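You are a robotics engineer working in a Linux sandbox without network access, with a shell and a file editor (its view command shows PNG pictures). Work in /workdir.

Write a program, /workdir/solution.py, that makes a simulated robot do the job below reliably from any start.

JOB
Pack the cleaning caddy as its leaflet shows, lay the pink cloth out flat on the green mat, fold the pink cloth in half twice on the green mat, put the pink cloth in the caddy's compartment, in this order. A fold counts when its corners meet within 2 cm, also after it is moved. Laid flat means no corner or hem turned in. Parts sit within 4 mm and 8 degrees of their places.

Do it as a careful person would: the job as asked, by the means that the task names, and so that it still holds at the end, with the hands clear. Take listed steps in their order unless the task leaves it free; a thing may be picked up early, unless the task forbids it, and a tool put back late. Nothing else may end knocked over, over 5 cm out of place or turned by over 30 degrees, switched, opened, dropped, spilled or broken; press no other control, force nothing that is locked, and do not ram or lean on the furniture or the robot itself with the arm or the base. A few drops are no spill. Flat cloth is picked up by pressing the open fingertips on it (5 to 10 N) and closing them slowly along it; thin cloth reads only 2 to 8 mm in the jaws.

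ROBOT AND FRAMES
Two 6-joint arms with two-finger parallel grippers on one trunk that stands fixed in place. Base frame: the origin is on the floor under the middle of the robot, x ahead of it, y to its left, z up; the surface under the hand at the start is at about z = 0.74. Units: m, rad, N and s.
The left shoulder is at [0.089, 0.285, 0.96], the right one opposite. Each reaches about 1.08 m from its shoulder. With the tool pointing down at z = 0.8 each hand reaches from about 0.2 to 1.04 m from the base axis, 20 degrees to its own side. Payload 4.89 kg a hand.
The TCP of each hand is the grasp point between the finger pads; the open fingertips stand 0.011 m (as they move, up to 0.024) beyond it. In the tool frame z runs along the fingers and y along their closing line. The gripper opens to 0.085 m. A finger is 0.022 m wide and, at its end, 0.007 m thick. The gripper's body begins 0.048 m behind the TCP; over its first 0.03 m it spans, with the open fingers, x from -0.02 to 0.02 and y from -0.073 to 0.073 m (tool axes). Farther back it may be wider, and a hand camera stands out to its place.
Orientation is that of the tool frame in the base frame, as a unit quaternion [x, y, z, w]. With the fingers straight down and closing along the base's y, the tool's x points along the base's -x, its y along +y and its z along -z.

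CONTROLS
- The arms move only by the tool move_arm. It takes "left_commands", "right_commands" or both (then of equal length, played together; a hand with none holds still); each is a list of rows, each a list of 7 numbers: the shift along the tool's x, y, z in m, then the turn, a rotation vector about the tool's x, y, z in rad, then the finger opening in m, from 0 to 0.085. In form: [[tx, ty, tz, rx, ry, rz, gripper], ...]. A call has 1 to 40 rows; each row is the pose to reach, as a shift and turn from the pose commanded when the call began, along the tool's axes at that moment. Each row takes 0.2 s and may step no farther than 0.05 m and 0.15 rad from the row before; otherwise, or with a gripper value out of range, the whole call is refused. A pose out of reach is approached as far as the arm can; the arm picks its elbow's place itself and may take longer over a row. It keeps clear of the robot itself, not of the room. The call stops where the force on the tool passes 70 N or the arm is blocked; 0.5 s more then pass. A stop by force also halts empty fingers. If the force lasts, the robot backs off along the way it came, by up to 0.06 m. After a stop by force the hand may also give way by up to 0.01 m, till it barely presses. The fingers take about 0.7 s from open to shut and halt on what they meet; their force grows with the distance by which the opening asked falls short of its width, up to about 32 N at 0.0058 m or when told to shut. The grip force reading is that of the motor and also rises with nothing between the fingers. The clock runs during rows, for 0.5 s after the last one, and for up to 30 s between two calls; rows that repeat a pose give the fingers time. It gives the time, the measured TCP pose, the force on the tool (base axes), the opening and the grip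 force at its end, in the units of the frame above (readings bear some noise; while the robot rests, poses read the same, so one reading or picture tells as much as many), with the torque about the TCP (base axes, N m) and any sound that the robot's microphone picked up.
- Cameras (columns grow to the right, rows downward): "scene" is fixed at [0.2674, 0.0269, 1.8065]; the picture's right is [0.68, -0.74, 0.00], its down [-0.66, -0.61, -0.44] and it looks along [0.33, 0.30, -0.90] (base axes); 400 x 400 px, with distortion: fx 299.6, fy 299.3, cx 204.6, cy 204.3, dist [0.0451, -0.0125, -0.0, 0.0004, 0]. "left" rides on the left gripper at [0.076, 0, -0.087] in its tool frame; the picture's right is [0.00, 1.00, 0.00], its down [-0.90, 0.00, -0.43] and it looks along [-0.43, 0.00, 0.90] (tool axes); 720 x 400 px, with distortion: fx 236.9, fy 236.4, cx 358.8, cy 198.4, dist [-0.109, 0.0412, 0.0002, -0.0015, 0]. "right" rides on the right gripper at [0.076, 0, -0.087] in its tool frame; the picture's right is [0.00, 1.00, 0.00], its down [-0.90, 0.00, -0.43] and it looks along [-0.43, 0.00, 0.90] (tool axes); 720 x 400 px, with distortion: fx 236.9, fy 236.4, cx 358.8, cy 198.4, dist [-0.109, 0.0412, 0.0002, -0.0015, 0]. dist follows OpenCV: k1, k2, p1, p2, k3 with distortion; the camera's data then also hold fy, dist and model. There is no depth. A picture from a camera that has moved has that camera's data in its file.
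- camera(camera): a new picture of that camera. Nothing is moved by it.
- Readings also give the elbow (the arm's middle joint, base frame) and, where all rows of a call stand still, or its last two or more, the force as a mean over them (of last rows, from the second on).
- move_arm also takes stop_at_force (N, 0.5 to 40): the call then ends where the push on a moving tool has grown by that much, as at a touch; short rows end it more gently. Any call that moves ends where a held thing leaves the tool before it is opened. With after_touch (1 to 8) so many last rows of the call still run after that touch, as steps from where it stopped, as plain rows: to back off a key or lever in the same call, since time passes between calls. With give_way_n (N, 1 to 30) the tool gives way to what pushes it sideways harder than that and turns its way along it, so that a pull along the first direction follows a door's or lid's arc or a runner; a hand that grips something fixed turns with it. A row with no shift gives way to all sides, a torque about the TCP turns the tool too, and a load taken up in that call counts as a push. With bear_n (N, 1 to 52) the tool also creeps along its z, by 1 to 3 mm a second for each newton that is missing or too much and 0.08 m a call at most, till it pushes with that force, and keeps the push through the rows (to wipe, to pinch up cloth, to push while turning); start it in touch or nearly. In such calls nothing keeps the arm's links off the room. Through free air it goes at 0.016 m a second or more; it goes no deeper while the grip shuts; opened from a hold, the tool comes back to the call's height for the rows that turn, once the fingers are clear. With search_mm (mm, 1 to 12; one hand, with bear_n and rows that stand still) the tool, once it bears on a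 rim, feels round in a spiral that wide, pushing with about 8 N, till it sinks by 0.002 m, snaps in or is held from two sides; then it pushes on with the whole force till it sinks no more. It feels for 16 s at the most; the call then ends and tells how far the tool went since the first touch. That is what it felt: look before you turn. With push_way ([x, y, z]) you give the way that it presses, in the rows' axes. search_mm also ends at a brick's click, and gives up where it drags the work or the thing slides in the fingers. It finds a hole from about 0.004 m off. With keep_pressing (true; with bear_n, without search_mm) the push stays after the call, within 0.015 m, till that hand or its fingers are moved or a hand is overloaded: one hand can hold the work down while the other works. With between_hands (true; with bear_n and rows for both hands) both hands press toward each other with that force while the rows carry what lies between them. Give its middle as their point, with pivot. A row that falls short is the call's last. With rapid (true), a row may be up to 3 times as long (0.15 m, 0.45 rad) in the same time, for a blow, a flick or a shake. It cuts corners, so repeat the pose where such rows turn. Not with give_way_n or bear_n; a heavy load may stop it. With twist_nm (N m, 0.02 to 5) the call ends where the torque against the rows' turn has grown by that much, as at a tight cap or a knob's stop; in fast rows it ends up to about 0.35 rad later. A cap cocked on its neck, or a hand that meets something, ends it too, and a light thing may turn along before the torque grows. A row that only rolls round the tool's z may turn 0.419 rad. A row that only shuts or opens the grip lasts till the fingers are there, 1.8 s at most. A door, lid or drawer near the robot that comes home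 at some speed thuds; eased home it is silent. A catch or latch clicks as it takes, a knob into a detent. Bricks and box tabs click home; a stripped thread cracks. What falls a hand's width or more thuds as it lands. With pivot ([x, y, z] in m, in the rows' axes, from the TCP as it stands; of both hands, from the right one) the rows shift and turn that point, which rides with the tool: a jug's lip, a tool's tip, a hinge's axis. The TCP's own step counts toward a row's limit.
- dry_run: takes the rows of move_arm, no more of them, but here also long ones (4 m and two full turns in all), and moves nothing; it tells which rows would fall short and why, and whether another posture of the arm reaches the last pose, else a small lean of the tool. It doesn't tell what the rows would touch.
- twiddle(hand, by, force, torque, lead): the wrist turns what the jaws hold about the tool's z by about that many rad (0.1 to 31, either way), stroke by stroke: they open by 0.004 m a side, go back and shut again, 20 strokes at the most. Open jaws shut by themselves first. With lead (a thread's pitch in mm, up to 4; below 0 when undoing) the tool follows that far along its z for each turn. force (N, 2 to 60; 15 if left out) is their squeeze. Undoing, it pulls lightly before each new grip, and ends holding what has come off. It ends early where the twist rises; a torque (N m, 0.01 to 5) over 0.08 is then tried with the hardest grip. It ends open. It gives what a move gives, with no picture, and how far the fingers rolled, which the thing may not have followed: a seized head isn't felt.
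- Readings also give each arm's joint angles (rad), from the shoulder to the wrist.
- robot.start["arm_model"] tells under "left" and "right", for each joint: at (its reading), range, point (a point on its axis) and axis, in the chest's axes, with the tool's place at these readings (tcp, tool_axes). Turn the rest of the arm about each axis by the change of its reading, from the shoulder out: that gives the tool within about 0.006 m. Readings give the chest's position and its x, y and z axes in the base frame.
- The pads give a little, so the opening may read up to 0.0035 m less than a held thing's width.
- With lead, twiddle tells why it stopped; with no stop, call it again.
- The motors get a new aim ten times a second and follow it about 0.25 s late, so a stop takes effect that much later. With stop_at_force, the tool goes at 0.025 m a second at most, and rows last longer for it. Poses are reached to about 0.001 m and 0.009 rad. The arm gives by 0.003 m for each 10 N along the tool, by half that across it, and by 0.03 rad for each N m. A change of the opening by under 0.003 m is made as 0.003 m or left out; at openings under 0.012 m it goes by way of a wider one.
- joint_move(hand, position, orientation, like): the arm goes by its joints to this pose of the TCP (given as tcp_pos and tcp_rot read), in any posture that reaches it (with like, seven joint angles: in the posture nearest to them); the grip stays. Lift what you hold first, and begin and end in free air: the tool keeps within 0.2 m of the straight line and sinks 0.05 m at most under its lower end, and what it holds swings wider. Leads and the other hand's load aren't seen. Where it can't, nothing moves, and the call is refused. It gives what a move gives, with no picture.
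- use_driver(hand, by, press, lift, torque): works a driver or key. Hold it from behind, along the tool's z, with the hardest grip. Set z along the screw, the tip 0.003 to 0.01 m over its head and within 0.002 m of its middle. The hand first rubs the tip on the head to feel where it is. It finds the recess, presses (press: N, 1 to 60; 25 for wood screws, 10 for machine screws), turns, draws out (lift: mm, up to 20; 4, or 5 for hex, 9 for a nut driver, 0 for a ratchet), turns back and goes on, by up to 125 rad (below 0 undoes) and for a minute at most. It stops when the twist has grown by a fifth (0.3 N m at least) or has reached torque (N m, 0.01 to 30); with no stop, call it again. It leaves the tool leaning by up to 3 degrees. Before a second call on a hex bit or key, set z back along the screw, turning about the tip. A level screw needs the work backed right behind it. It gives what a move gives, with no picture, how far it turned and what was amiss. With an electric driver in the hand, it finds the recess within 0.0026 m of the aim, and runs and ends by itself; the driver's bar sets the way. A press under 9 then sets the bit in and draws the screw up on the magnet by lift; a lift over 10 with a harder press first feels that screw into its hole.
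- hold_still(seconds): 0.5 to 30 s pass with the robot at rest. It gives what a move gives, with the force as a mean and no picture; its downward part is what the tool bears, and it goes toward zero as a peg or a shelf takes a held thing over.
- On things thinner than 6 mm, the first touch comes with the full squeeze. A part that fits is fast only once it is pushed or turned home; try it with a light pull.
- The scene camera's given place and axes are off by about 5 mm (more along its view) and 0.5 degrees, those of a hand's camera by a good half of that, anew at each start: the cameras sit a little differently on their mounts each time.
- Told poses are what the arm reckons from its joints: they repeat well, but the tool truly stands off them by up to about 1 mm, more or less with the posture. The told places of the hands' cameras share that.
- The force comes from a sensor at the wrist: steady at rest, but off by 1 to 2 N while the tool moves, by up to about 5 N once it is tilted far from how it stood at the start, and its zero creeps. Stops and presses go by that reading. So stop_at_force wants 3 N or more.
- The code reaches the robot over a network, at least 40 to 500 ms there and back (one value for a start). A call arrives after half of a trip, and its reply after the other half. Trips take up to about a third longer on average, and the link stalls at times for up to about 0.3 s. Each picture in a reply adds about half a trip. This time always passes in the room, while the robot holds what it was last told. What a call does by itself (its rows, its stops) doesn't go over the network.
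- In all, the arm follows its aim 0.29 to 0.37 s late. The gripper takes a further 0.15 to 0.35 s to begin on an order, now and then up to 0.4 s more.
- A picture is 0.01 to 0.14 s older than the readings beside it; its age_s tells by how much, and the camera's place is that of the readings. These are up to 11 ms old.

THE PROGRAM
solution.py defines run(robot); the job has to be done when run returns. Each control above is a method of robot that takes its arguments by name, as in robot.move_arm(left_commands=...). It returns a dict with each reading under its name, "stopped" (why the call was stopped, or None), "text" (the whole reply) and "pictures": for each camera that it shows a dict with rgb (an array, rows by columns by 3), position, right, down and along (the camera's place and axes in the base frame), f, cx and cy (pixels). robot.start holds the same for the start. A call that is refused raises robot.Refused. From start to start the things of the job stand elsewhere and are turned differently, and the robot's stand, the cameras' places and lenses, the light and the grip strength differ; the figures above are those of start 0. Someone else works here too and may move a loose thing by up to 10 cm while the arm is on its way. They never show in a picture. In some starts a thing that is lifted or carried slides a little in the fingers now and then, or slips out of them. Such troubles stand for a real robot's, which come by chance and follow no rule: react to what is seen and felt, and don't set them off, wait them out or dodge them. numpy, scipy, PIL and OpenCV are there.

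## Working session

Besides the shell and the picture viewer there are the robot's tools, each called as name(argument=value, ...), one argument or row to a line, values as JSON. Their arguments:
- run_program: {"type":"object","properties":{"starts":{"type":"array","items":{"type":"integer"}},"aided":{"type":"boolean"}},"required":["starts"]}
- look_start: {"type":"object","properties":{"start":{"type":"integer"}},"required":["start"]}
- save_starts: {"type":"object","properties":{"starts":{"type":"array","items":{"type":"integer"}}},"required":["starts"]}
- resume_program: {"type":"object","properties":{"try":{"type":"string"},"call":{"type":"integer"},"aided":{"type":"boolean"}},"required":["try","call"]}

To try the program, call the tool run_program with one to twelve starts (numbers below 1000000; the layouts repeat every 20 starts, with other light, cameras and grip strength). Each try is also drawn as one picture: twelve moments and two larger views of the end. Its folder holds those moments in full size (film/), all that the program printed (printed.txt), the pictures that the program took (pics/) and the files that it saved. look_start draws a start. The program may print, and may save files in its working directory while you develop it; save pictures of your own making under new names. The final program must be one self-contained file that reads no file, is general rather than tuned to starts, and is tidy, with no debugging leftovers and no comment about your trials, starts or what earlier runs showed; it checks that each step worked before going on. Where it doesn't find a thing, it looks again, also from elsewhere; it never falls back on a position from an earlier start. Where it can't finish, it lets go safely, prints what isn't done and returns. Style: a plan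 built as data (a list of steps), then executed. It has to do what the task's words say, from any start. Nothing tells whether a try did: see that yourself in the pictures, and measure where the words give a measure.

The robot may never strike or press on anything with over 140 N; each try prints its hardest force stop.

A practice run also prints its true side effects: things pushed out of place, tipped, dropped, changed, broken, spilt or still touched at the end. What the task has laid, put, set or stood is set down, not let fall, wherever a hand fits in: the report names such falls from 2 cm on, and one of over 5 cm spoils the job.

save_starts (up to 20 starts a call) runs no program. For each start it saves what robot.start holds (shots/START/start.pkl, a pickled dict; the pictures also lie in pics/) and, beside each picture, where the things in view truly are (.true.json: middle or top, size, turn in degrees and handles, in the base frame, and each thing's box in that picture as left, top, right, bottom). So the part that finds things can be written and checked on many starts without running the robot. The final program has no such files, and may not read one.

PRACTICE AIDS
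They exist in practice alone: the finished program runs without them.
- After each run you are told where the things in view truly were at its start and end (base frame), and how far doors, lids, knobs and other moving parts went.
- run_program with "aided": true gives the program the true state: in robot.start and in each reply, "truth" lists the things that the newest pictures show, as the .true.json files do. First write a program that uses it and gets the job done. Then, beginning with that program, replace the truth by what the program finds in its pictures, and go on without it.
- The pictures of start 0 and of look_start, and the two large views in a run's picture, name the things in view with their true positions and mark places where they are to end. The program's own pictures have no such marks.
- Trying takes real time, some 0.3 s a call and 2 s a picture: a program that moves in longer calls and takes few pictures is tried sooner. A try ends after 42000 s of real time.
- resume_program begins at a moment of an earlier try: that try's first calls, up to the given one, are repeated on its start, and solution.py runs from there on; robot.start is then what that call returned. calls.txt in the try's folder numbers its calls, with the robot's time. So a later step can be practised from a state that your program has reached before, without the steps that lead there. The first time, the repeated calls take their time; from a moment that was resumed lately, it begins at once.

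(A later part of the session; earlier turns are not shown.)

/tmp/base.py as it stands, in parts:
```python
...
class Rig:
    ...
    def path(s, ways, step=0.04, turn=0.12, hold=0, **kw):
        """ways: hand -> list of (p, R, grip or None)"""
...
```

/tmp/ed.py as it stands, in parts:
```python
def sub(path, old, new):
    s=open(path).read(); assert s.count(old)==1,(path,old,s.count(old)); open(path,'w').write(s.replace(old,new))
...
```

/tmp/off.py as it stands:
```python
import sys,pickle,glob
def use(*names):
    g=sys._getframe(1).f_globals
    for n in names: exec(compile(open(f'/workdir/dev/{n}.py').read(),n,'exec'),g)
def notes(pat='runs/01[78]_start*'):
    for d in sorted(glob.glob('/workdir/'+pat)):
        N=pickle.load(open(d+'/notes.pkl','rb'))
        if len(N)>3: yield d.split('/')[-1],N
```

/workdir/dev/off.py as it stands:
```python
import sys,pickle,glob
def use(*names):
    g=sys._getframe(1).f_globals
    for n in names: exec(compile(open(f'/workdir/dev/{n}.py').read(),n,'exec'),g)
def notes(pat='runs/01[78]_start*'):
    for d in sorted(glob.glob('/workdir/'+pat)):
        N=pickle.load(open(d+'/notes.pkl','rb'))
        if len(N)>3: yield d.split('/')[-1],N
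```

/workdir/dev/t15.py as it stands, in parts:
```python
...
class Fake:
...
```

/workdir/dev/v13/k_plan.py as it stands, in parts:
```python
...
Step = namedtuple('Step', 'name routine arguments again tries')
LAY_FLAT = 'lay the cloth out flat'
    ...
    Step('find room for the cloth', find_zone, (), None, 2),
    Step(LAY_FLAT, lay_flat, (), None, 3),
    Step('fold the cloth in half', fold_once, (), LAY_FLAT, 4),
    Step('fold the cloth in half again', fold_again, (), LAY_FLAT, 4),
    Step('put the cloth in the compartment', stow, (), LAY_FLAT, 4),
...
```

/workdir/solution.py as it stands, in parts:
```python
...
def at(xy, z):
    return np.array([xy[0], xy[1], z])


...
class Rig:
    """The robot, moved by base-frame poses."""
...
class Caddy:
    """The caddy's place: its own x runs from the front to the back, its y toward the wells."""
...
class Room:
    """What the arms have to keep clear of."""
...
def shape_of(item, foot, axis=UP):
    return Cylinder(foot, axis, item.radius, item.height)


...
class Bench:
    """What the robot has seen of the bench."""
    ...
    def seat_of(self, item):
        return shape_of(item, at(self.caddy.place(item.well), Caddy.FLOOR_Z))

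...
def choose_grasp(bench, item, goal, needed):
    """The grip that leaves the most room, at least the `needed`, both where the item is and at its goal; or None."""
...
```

```bash
cd /workdir; cat runs/061_start807/log.txt | cut -c1-220 | grep -v "pic left"
```

```text
BEGIN 03:12:22 {'alcohol bottle': [0.826, 0.616, 0.794], 'contact cleaner can': [0.826, 0.557, 0.797], 'swab tube': [0.761, 0.615, 0.79], 'flux pen': [0.608, 0.558, 0.749], 'grease pot': [0.773, 0.217, 0.765], 'solder tu
== pack the flux pen
#1 t=148.0 l[0.6066, 0.3965, 1.1] F[0.0, 0.7, -0.1] w0.0851  (2s)
#3 t=149.7 l[0.6056, 0.3966, 1.0999] F[0.0, 0.7, -0.2] w0.0851  (3s)
#5 t=152.5 l[0.6135, 0.5263, 0.9] F[0.3, 0.2, 0.0] w0.0851  (6s)
#7 t=154.1 l[0.5939, 0.4164, 0.8996] F[0.2, 0.5, 0.0] w0.0851  (3s)
#9 t=155.8 l[0.5137, 0.5268, 0.9] F[0.0, 1.1, 0.2] w0.0851  (4s)
   fits [3406, 3406, 3400, 2233, 2121, 1649]
   flat 0.998
   agreements [0.89, 0.85, 0.49]
   FALLEN flux pen ([0.6093, 0.5568, 0.7485], [0.42, 0.91, 0.0]) true {'centre': [0.608, 0.558, 0.749], 'size': [0.017, 0.017, 0.118], 'yaw': 156.0, 'tilt': 90, 'foot_top_z': [0.738, 0.759]}
#11 t=170.3 l[0.5138, 0.5267, 0.9] F[0.1, 0.4, 0.1] w0.0317  (24s)
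#12 t=176.0 l[0.6201, 0.5804, 0.8411] F[-0.4, 0.3, 0.0] w0.0317  (10s)
   RETRIEVE relay
#13 t=177.0 l[0.6204, 0.5801, 0.8264] F[-0.1, 0.0, -0.2] w0.0317  (2s)
#14 t=180.1 l[0.6209, 0.5804, 0.7685] F[-0.2, 0.0, 0.6] w0.0317 stop_at_force=8  (6s)
   between 0.88
#16 t=181.9 l[0.6209, 0.5805, 0.7684] F[-0.4, 0.3, 0.4] w0.0167  (4s)
#17 t=183.1 l[0.62, 0.5809, 0.8187] F[-0.4, 0.0, -0.3] w0.0167  (4s)
#18 t=187.7 l[0.7302, 0.4218, 0.8233] F[0.2, 0.5, -0.1] w0.0167  (14s)
#19 t=188.9 l[0.7419, 0.4036, 0.8234] F[-0.1, 0.3, -0.3] w0.0167  (4s)
#20 t=192.0 l[0.7425, 0.4037, 0.7734] F[0.2, 0.0, 0.5] w0.0167 stop_at_force=4 STOP stopped in row 11 (left hand): the force on the tool changed by as much as was asked; the commanded pose now lies on the row's line, as 
#21 t=193.4 l[0.7424, 0.4037, 0.7734] F[-0.1, 0.2, -0.1] w0.0317  (4s)
#22 t=195.0 l[0.7422, 0.4039, 0.8535] F[0.8, 0.6, 0.1] w0.0317  (3s)
#23 t=199.0 l[0.6064, 0.3973, 1.0998] F[0.0, 0.3, 0.2] w0.0848  (9s)
#25 t=200.6 l[0.6061, 0.3974, 1.0999] F[0.1, 0.6, 0.1] w0.0848  (3s)
#27 t=203.5 l[0.7687, 0.4211, 0.9005] F[-0.1, 0.4, -0.1] w0.0848  (8s)
#29 t=205.1 l[0.7494, 0.3121, 0.9] F[-0.1, 0.5, -0.2] w0.0848  (3s)
#31 t=206.9 l[0.6684, 0.4214, 0.9001] F[-0.1, 0.3, -0.2] w0.0848  (5s)
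   fits [3656, 3654, 3657, 3867, 3878, 3867]
   flat 0.992
   agreements [0.88, 0.9, 0.84]
   FALLEN flux pen ([0.765, 0.4163, 0.7535], [-0.75, -0.66, 0.0]) true {'centre': [0.764, 0.418, 0.754], 'size': [0.017, 0.017, 0.118], 'yaw': -48.0, 'tilt': 90, 'foot_top_z': [0.744, 0.763]}
#33 t=217.3 l[0.6685, 0.4214, 0.9001] F[0.0, 0.0, -0.3] w0.0308  (19s)
#35 t=223.6 l[0.7551, 0.4072, 0.8877] F[-1.1, 0.9, -0.6] w0.0308  (14s)
   RETRIEVE direct
#36 t=224.5 l[0.7551, 0.4072, 0.8716] F[-1.0, 1.1, -0.7] w0.0308  (2s)
#37 t=229.5 l[0.7546, 0.4076, 0.7712] F[-0.9, 1.1, -0.5] w0.0308 stop_at_force=8  (12s)
   between 0.92
#39 t=231.3 l[0.7546, 0.4076, 0.7711] F[-1.0, 1.3, -0.3] w0.0167  (6s)
#40 t=232.4 l[0.7544, 0.4078, 0.8203] F[-1.0, 1.1, -1.3] w0.0167  (4s)
#42 t=234.3 l[0.7533, 0.4107, 0.9532] F[-0.8, 0.6, -0.4] w0.0101 STOP stopped in row 5 (left hand): the held thing left the tool; the commanded pose is now the measured one heard: thud (5s)
TROUBLE stopped in row 5 (left hand): the held thing left the tool; the commanded pose is now the measured one
#43 t=235.9 l[0.7533, 0.4106, 0.9534] F[-0.8, 1.0, -0.6] w0.0400 r[0.4502, -0.3001, 1.05] F[-0.1, -0.3, 0.3] w0.0403  (3s)
#44 t=241.3 l[0.42, 0.5395, 1.0601] F[-0.4, 0.3, 0.0] w0.0851 r[0.4198, -0.2583, 1.0604] F[0.1, -0.6, 0.2] w0.0851  (11s)
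== pack the flux pen
#45 t=243.5 l[0.6053, 0.3963, 1.0998] F[-0.8, 0.3, -0.2] w0.0851  (5s)
#47 t=245.1 l[0.606, 0.3979, 1.0997] F[-0.4, 0.9, 0.4] w0.0851  (3s)
#49 t=248.0 l[0.7749, 0.4249, 0.9013] F[-0.5, 0.3, 0.1] w0.0851  (6s)
#51 t=249.8 l[0.7524, 0.3145, 0.8996] F[-0.2, 0.3, 0.2] w0.0851  (3s)
#53 t=251.7 l[0.6726, 0.4252, 0.8999] F[-0.1, 0.7, -0.1] w0.0851  (3s)
   fits [3640, 3641, 3639, 3862, 3864, 3855]
   flat 0.991
   agreements [0.88, 0.9, 0.84]
   FALLEN flux pen ([0.77, 0.4201, 0.7535], [-0.75, -0.66, 0.0]) true {'centre': [0.769, 0.422, 0.754], 'size': [0.017, 0.017, 0.118], 'yaw': -49.0, 'tilt': 90, 'foot_top_z': [0.744, 0.763]}
#55 t=261.6 l[0.6727, 0.4252, 0.9] F[-0.1, 0.6, 0.1] w0.0311  (27s)
#57 t=267.9 l[0.7597, 0.4108, 0.8859] F[-0.8, 1.4, 0.1] w0.0311  (18s)
   RETRIEVE direct
#58 t=268.9 l[0.7597, 0.4108, 0.8725] F[-0.7, 1.4, -0.1] w0.0311  (3s)
#59 t=273.9 l[0.7597, 0.411, 0.7707] F[-0.9, 1.2, 0.3] w0.0311 stop_at_force=8  (15s)
   between 0.93
#61 t=276.3 l[0.7597, 0.411, 0.7707] F[-0.8, 0.9, 0.1] w0.0167  (10s)
#62 t=277.9 l[0.7598, 0.4113, 0.821] F[-1.0, 1.1, -0.6] w0.0167  (7s)
#64 t=285.0 l[0.7473, 0.4628, 0.9521] F[-0.3, 0.8, 0.2] w0.0167  (30s)
#65 t=287.0 l[0.7457, 0.5504, 0.9518] F[-0.8, 0.8, -0.9] w0.0167  (8s)
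#67 t=289.2 l[0.7454, 0.5514, 0.8511] F[-0.7, 1.3, -0.1] w0.0167  (9s)
#68 t=292.2 l[0.7449, 0.5512, 0.819] F[-0.3, 2.1, 1.0] w0.0167 stop_at_force=8 STOP stopped in row 10 (left hand): the force on the tool changed by as much as was asked; the commanded pose now lies on the row's line, as 
#69 t=293.6 l[0.7449, 0.5513, 0.819] F[-0.7, 1.3, 0.3] w0.0256  (7s)
#70 t=295.3 l[0.7452, 0.5509, 0.9347] F[-0.8, 0.8, -0.2] w0.0256  (5s)
   seated check flux pen 0.76 [ 1.5 -0.2  0. ]
FINISH 03:19:51
```

```bash
cd /workdir; for d in runs/056_*; do echo $d $(stat -c %y $d/pics/000_left.png | cut -c6-19) $(stat -c %y $d/film.png | cut -c6-19) $(tail -1 $d/calls.txt); done
python3 - <<'EOF'
import sys; sys.path.insert(0,'dev')
from ed import sub
p='dev/k_plan.py'
sub(p,"Step(LAY_FLAT, lay_flat, (), None, 3)","Step(LAY_FLAT, lay_flat, (), None, 4)")
sub(p,"fold_once, (), LAY_FLAT, 4)","fold_once, (), LAY_FLAT, 5)")
sub(p,"fold_again, (), LAY_FLAT, 4)","fold_again, (), LAY_FLAT, 5)")
EOF
mkdir -p dev/v14; cp dev/[a-k]_*.py dev/v14/; python3 dev/strip.py /workdir/solution.py; python3 dev/lint.py solution.py | tail -6; python3 -m pyflakes solution.py; python3 -c "import solution"; wc solution.py; diff dev/clean_056.py solution.py
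```

```text
runs/056_start800 01-01 00:00:00 01-01 00:00:00 379 1003.8 s move_arm
runs/056_start801 01-01 00:00:00 01-01 00:00:00 288 715.6 s move_arm
runs/056_start802 01-01 00:00:00 01-01 00:00:00 248 575.1 s move_arm
runs/056_start803 01-01 00:00:00 01-01 00:00:00 230 510.4 s move_arm
runs/056_start804 01-01 00:00:00 01-01 00:00:00 267 665.3 s move_arm
runs/056_start807 01-01 00:00:00 01-01 00:00:00 359 1013.8 s move_arm
runs/056_start808 01-01 00:00:00 01-01 00:00:00 651 1961.4 s move_arm
runs/056_start809 01-01 00:00:00 01-01 00:00:00 338 971.0 s move_arm
runs/056_start815 01-01 00:00:00 01-01 00:00:00 263 631.7 s move_arm
runs/056_start816 01-01 00:00:00 01-01 00:00:00 200 469.2 s move_arm
runs/056_start817 01-01 00:00:00 01-01 00:00:00 205 507.4 s move_arm
runs/056_start819 01-01 00:00:00 01-01 00:00:00 213 510.3 s move_arm
unused local middle in plan_drape
unused local ways in fold_once
unused local approach in fold_again
unused globals ['pack', 'run']
unused methods []
long lines []
 1905 12503 99996 solution.py
70c70
<     return float(np.arctan2(-across[0], across[1]))
---
>     return np.arctan2(-across[..., 0], across[..., 1])
207c207
<         balls += [(x, s * (half + 0.0055), tip - z, 0.007) for x in (-0.006, 0.006) for z in (0.007, 0.018, 0.03)]
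---
>         balls += [(x, s * (half + 0.0055), tip - z, 0.007) for x in (-0.006, 0, 0.006) for z in (0.007, 0.018, 0.03)]
335a336,341
>     def ground(self, xy):
>         """The height of what a thing rests on at this place."""
>         if (np.abs(self.own(xy)) > self.HALF).any():
>             return MAT_Z
>         return self.FLOOR_Z if np.abs(self.own(xy) - self.COMPARTMENT).max() < self.COMPARTMENT_HALF else self.RIM_Z
> 
543c549
< COLOURED, PLAIN = 1, 2
---
> COLOURED, PLAIN, IN_STAND = 1, 2, 3
556c562
<          ((0.011, 0.0085, PLAIN), (0.091, 0.0085, COLOURED), (0.118, 0.006, PLAIN))),
---
>          ((0.011, 0.0085, IN_STAND), (0.091, 0.0085, COLOURED), (0.118, 0.006, PLAIN))),
567a574,578
> def bare(item):
>     """The item as it looks out of its stand."""
>     return item._replace(bands=tuple((top, radius, COLOURED if look == IN_STAND else look) for top, radius, look in item.bands))
> 
> 
587,588c598,599
<         self.worth = {COLOURED: crop((paint - mat - 0.25 * other) * view.clear),
<                       PLAIN: crop((0.4 * other - mat - 0.4 * paint) * view.clear)}
---
>         plain = crop((0.4 * other - mat - 0.4 * paint) * view.clear)
>         self.worth = {COLOURED: crop((paint - mat - 0.25 * other) * view.clear), PLAIN: plain, IN_STAND: plain}
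679c690,698
< def spot_fallen(views, item, near):
---
> def lying(item, shape, z):
>     """Shapes near this one that lie flat at the height z, shifted by two lengths and turned by a third."""
>     def posed(p):
>         axis = at(heading(angle_of(shape.axis) + p[2] * 2 / item.height), 0)
>         return shape_of(item, at(shape.middle[:2] + p[:2], z + item.radius) - axis * item.height / 2, axis)
>     return posed
> 
> 
> def spot_fallen(views, item, near, caddy):
692,694c711,716
<     _, shape = max(fits, key=lambda fit: fit[0])
<     if shape.axis[2] > 0.97 or abs(shape.axis[2]) * item.height < 0.008:
<         _, shape = best_pose(views, item, tumbled(item, shape.middle, UP if shape.axis[2] > 0.5 else unit(at(shape.axis, 0))), 3, 0.001)
---
>     score, shape = max(fits, key=lambda fit: fit[0])
>     if shape.axis[2] > 0.97:
>         _, shape = best_pose(views, item, tumbled(item, shape.middle, UP), 3, 0.001)
>     elif abs(shape.axis[2]) < 0.25:
>         flat_score, flat = best_pose(views, item, lying(item, shape, caddy.ground(shape.middle)), 3, 0.002)
>         shape = flat if flat_score > 0.92 * score else shape
697a720,730
> def spot_stands(views, near, things):
>     """The low black rings, the stands of slender items, that these views show around a place, off the known `things`."""
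>     grid, stamp = Grid(near, 0.12, 0.001), Grid((0, 0), 0.015, 0.001)
>     points = grid.points(MAT_Z + 0.005)
>     black = np.mean([view.sample((view.light < 0.3) * (view.colour[..., 1] - view.colour[..., 0] < 0.04) * view.clear, points)
>                      for view in views], axis=0)
>     ring = (np.abs(np.linalg.norm(stamp.xy, axis=-1) - 0.012) < 0.003).astype(np.float32)
>     score = cv2.filter2D(black, -1, ring / ring.sum()) * (np.min([thing.distance(points) for thing in things], axis=0) > 0.011)
>     return [Cylinder(at(xy, MAT_Z), UP, 0.017, 0.012) for xy in grid.xy[(score > 0.55) & (score == ndimage.maximum_filter(score, 31))]]
> 
> 
792c825,827
<         self.room.things.pop(item.name, None)
---
>         things = self.room.things
>         for name in [name for name in things if name == item.name or name.startswith('stand')]:
>             del things[name]
796c831,832
<                 shape = spot_fallen(list(itertools.islice(self.views(near, PEEKS), 3)), item, near)
---
>                 peeks = list(itertools.islice(self.views(near, PEEKS), 3))
>                 shape = spot_fallen(peeks, item, near, self.caddy)
798c834,835
<                     self.room.things[item.name] = shape
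---
>                     things[item.name] = shape
>                     things.update({'stand %d' % i: stand for i, stand in enumerate(spot_stands(peeks, near, things.values()))})
831a869,874
> def room_to_work(bench, item, positions, turns, opening):
>     """The clearance of the hand from all but the item; a pose beyond the wrist's end stop has none."""
>     gaps = room_for(bench.rig, bench.room, 'left', positions, turns, opening, skip=[item.name])
>     return np.where(yaw_of(turns) > YAWS[0] - 0.01, gaps, -1.0)
> 
> 
845c888
<         grips, pitches = item.height * np.array([0.5, 0.35, 0.65]), np.outer([1.57, 1.25, 1.9, 0.9, 2.2, 2.4], [1, -1]).ravel()
---
>         grips, pitches = item.height * np.array([0.5, 0.35, 0.65, 0.22, 0.78]), np.outer([1.57, 1.25, 1.9, 0.9, 2.2, 2.4], [1, -1]).ravel()
857,858c900
<         gaps = [np.min([room_for(bench.rig, bench.room, 'left', positions + z * UP, turns, opening - less, skip=[item.name])
<                         for z, less in stages], axis=0).clip(max=0.012)
---
>         gaps = [np.min([room_to_work(bench, item, positions + z * UP, turns, opening - less) for z, less in stages], axis=0).clip(max=0.012)
1014c1056
<     """Rolls a lying item out from where the fingers cannot get round it."""
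---
>     """Rolls a lying item out from where the fingers cannot get round it, by a stroke too short to ride over it."""
1019c1061
<         path = shape.middle + np.linspace(0.01, 0.05, 5)[:, None] * way
---
>         path = np.linspace(shape.foot, shape.foot + item.height * shape.axis, 9) + np.array([[[0.015]], [[0.03]]]) * way
1021c1063
<         return min(*gaps, path[:, 0].min() - bench.corner[0], 0.8 * item.radius) - 0.003 * way[1]
---
>         return min(*gaps, path[..., 0].min() - bench.corner[0], 0.8 * item.radius) - 0.003 * way[1]
1030,1031c1072
<         gaps = np.min([room_for(rig, room, 'left', positions + shift, turns, 0.0, skip=[item.name])
<                        for shift in (0.06 * UP, -0.007 * UP, 0.04 * way)], axis=0)
---
>         gaps = np.min([room_to_work(bench, item, positions + shift, turns, 0.0) for shift in (0.06 * UP, -0.007 * UP, 0.022 * way)], axis=0)
1034,1041c1075,1088
<     score, position, turn, behind = max(plans, key=lambda plan: plan[0])
<     if score < -0.06:
<         raise Trouble('no room to get at the %s' % item.name)
<     travel(rig, room, 'left', position + 0.06 * UP, turn, 0.0, sink=0.06)
<     rig.go('left', position + 0.015 * UP, step=0.02)
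<     rig.go('left', position - 0.004 * UP, step=0.003, stop_at_force=3)
<     rig.go('left', rig.position('left') + 0.035 * way, step=0.003, bear_n=3)
<     rig.go('left', rig.position('left') + 0.07 * UP, step=0.025)
---
>     rig.fingers(['left'], [0])
>     for score, position, turn, behind in sorted(plans, key=lambda plan: -plan[0]):
>         if score < -0.06:
>             break
>         try:
>             travel(rig, room, 'left', position + 0.06 * UP, turn, 0.0, sink=0.06)
>         except NoWay:
>             continue
>         rig.go('left', position + 0.015 * UP, step=0.02)
>         rig.go('left', position - 0.006 * UP, step=0.003, stop_at_force=3)
>         rig.go('left', rig.position('left') + min(1.5 * behind + 0.009, 0.022) * way, step=0.002, bear_n=3)
>         rig.go('left', rig.position('left') + 0.07 * UP, step=0.025)
>         return
>     raise Trouble('no room to get at the %s' % item.name)
1047a1095
>         bench.rig.fingers(['left'], [grasp.opening])
1079c1127
<         retrieve(bench, item)
---
>         retrieve(bench, bare(item))
1666d1713
<         turned = stubborn and brush in touches and not turned
1667a1715
>         turned = (stubborn and brush in touches or idle > 1 and outline.area < 0.85 * best < 0.85 * CLOTH ** 2) and not turned
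1696c1744
< def see_folded(bench, near, floor=MAT_Z, allowed=0.012):
---
> def see_folded(bench, near, allowed=0.012, floor=MAT_Z):
1739c1787
<     see_folded(bench, end - [0, 0.065])
---
>     see_folded(bench, end - [0, 0.065], 0.0087)
1801c1849
<     see_folded(bench, middle, Caddy.FLOOR_Z, 0.025)
---
>     see_folded(bench, middle, 0.025, Caddy.FLOOR_Z)
1815,1817c1863,1865
<     Step(LAY_FLAT, lay_flat, (), None, 3),
<     Step('fold the cloth in half', fold_once, (), LAY_FLAT, 4),
<     Step('fold the cloth in half again', fold_again, (), LAY_FLAT, 4),
---
>     Step(LAY_FLAT, lay_flat, (), None, 4),
>     Step('fold the cloth in half', fold_once, (), LAY_FLAT, 5),
>     Step('fold the cloth in half again', fold_again, (), LAY_FLAT, 5),
python3.13: No module named pyflakes
```

```bash
cd /workdir; cp solution.py dev/clean_062.py; head -c 1500 dev/t30.py; echo; nproc; ( time timeout 420 python3 dev/t30.py ) 2>&1 | tail -45 | cut -c1-220
```

```text
import sys; sys.path.insert(0,'/workdir/dev')
import t15; from t15 import *
t15.log=lambda *a: out.append(' '.join(map(str,a)).strip())
t15.note_lifted=lambda *a: None
rng=np.random.default_rng(int(sys.argv[1])); out=[]
L=[(0,0),(-.05,-.05),(0,.05),(.1,.1),(.1,.05),(.05,.05),(-.05,.1),(-.1,-.05),(0,-.05),(-.1,.1),(-.05,0),(-.1,.05)]
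def make(ox,oy,k):
    bench=setup_at(Fake([0.5,0.3,1.1]),ox,oy)
    for it in ITEMS[k:]: del bench.room.things[it.name]
    return bench
if sys.argv[2]=='rest':
    for ox,oy in L:
        row=[]
        for k,item in enumerate(ITEMS):
            bench=make(ox,oy,k); bench.room.things[item.name]=resting_places(bench,item)[int(sys.argv[1])]; g=choose_grasp(bench,item,bench.seat_of(item),0.0)
            row.append('-' if g is None else '%.2f/%d'%(np.arccos(-g.turn.apply(UP)[2]),1000*room_for(bench.rig,bench.room,'left',Held.tcp_for(type('H',(),dict(foot=g.turn.inv().apply(bench.room.things[item.name].foot-g.position)))(),bench.seat_of(item).foot,Caddy.FLOOR_Z,g.end_turn),g.end_turn,g.opening-0.006,skip=[item.name])[0]))
        print(ox,oy,row)
    sys.exit()
for n in range(int(sys.argv[2])):
    ox,oy=L[rng.integers(12)]; k=rng.integers(6); item=ITEMS[k]; bench=make(ox,oy,k); out.clear()
    while True:
        axis=at(heading(rng.uniform(-np.pi,np.pi)),0); xy=np.array([rng.uniform(0.48,0.81)+ox,rng.uniform(0.2,0.63)+oy])
        for z in (MAT_Z,Caddy.FLOOR_Z,Caddy.RIM_Z):
            pts=at(xy,z+item.radius)+np.linspace(-.5,.5,7)[:,None]*item.h
2
Traceback (most recent call last):
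  File "/workdir/dev/t30.py", line 5, in <module>
    rng=np.random.default_rng(int(sys.argv[1])); out=[]
                                  ~~~~~~~~^^^
IndexError: list index out of range

real	0m0.446s
user	0m0.595s
sys	0m0.039s
```

```bash
cd /workdir; cat > dev/t46.py <<'EOF'
import sys,json,glob,importlib.util,numpy as np
sys.path.insert(0,'/workdir/dev')
import t15
def load(p):
    s=importlib.util.spec_from_file_location('m'+str(abs(hash(p))),p); m=importlib.util.module_from_spec(s); s.loader.exec_module(m); return m
A,B=load('/workdir/dev/clean_056.py'),load('/workdir/solution.py')
for st in range(int(sys.argv[1]),20,2):
    T={}
    for f in glob.glob('/workdir/shots/%d/**/*.true.json'%st,recursive=True):
        d=json.load(open(f))
        for t in (d if isinstance(d,list) else d.get('things',[])): T[t['name']]=t
    if 'cleaning caddy' not in T: print(st,'no truth',list(T)[:3]); continue
    c=T['cleaning caddy']['centre']; ox,oy=c[0]-0.71,c[1]-0.435; rows=[]
    for m in (A,B):
        b=m.Bench(m.Rig(t15.Fake([0.5,0.3,1.1]))); b.corner=np.array([0.456+ox,0.627+oy]); b.room=m.Room(0.648+oy,0.84+ox); b.room.things['caddy']=m.Caddy(c[:2],0)
        its=[i for i in m.ITEMS if i.name in T]
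        for i in its: b.room.things[i.name]=m.shape_of(i,m.at(T[i.name]['centre'],m.MAT_Z))
        row=[]
        for i in its:
            g=m.choose_grasp(b,i,b.seat_of(i),-0.01); row.append(None if g is None else (g.position,g.turn,g.end_turn)); b.room.things[i.name]=b.seat_of(i)
        rows.append(row)
    print(st,['NONE' if y is None else '=' if np.allclose(x[0],y[0]) and (x[1].inv()*y[1]).magnitude()<1e-6 and (x[2].inv()*y[2]).magnitude()<1e-6 else '%d/%d' % (np.degrees((x[1].inv()*y[1]).magnitude()),np.degrees((x[2].inv()*y[2]).magnitude())) for x,y in zip(*rows)],flush=True)
EOF
(timeout 400 python3 dev/t46.py 0 > my/c0.txt 2>&1 &); timeout 400 python3 dev/t46.py 1 2>&1; sleep 3; cat my/c0.txt
```

```text
1 ['=', '=', '=', '=', '=', '=']
3 ['=', '=', '=', '=', '=', '=']
5 no truth ['alcohol bottle', 'contact cleaner can', 'swab tube']
7 ['=', '=', '=', '=', '=', '=']
9 ['=', '=', '=', '=', '=', '=']
11 ['=', '=', '=', '=', '=', '=']
13 ['=', '=', '=', '=', '=', '=']
15 ['=', '=', '=', '=', '=', '=']
17 ['=', '=', '=', '=', '=', '=']
19 ['=', '=', '=', '=', '=', '=']
0 ['=', '=', '=', '=', '=', '=']
2 ['=', '=', '=', '=', '=', '=']
4 ['=', '=', '=', '=', '=', '=']
6 ['=', '=', '=', '=', '=', '=']
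8 ['=', '=', '=', '=', '=', '=']
10 ['=', '=', '=', '=', '=', '=']
12 ['=', '=', '=', '=', '=', '=']
14 ['=', '=', '=', '=', '=', '=']
16 ['=', '=', '=', '=', '=', '=']
18 ['=', '=', '=', '=', '=', '=']
```

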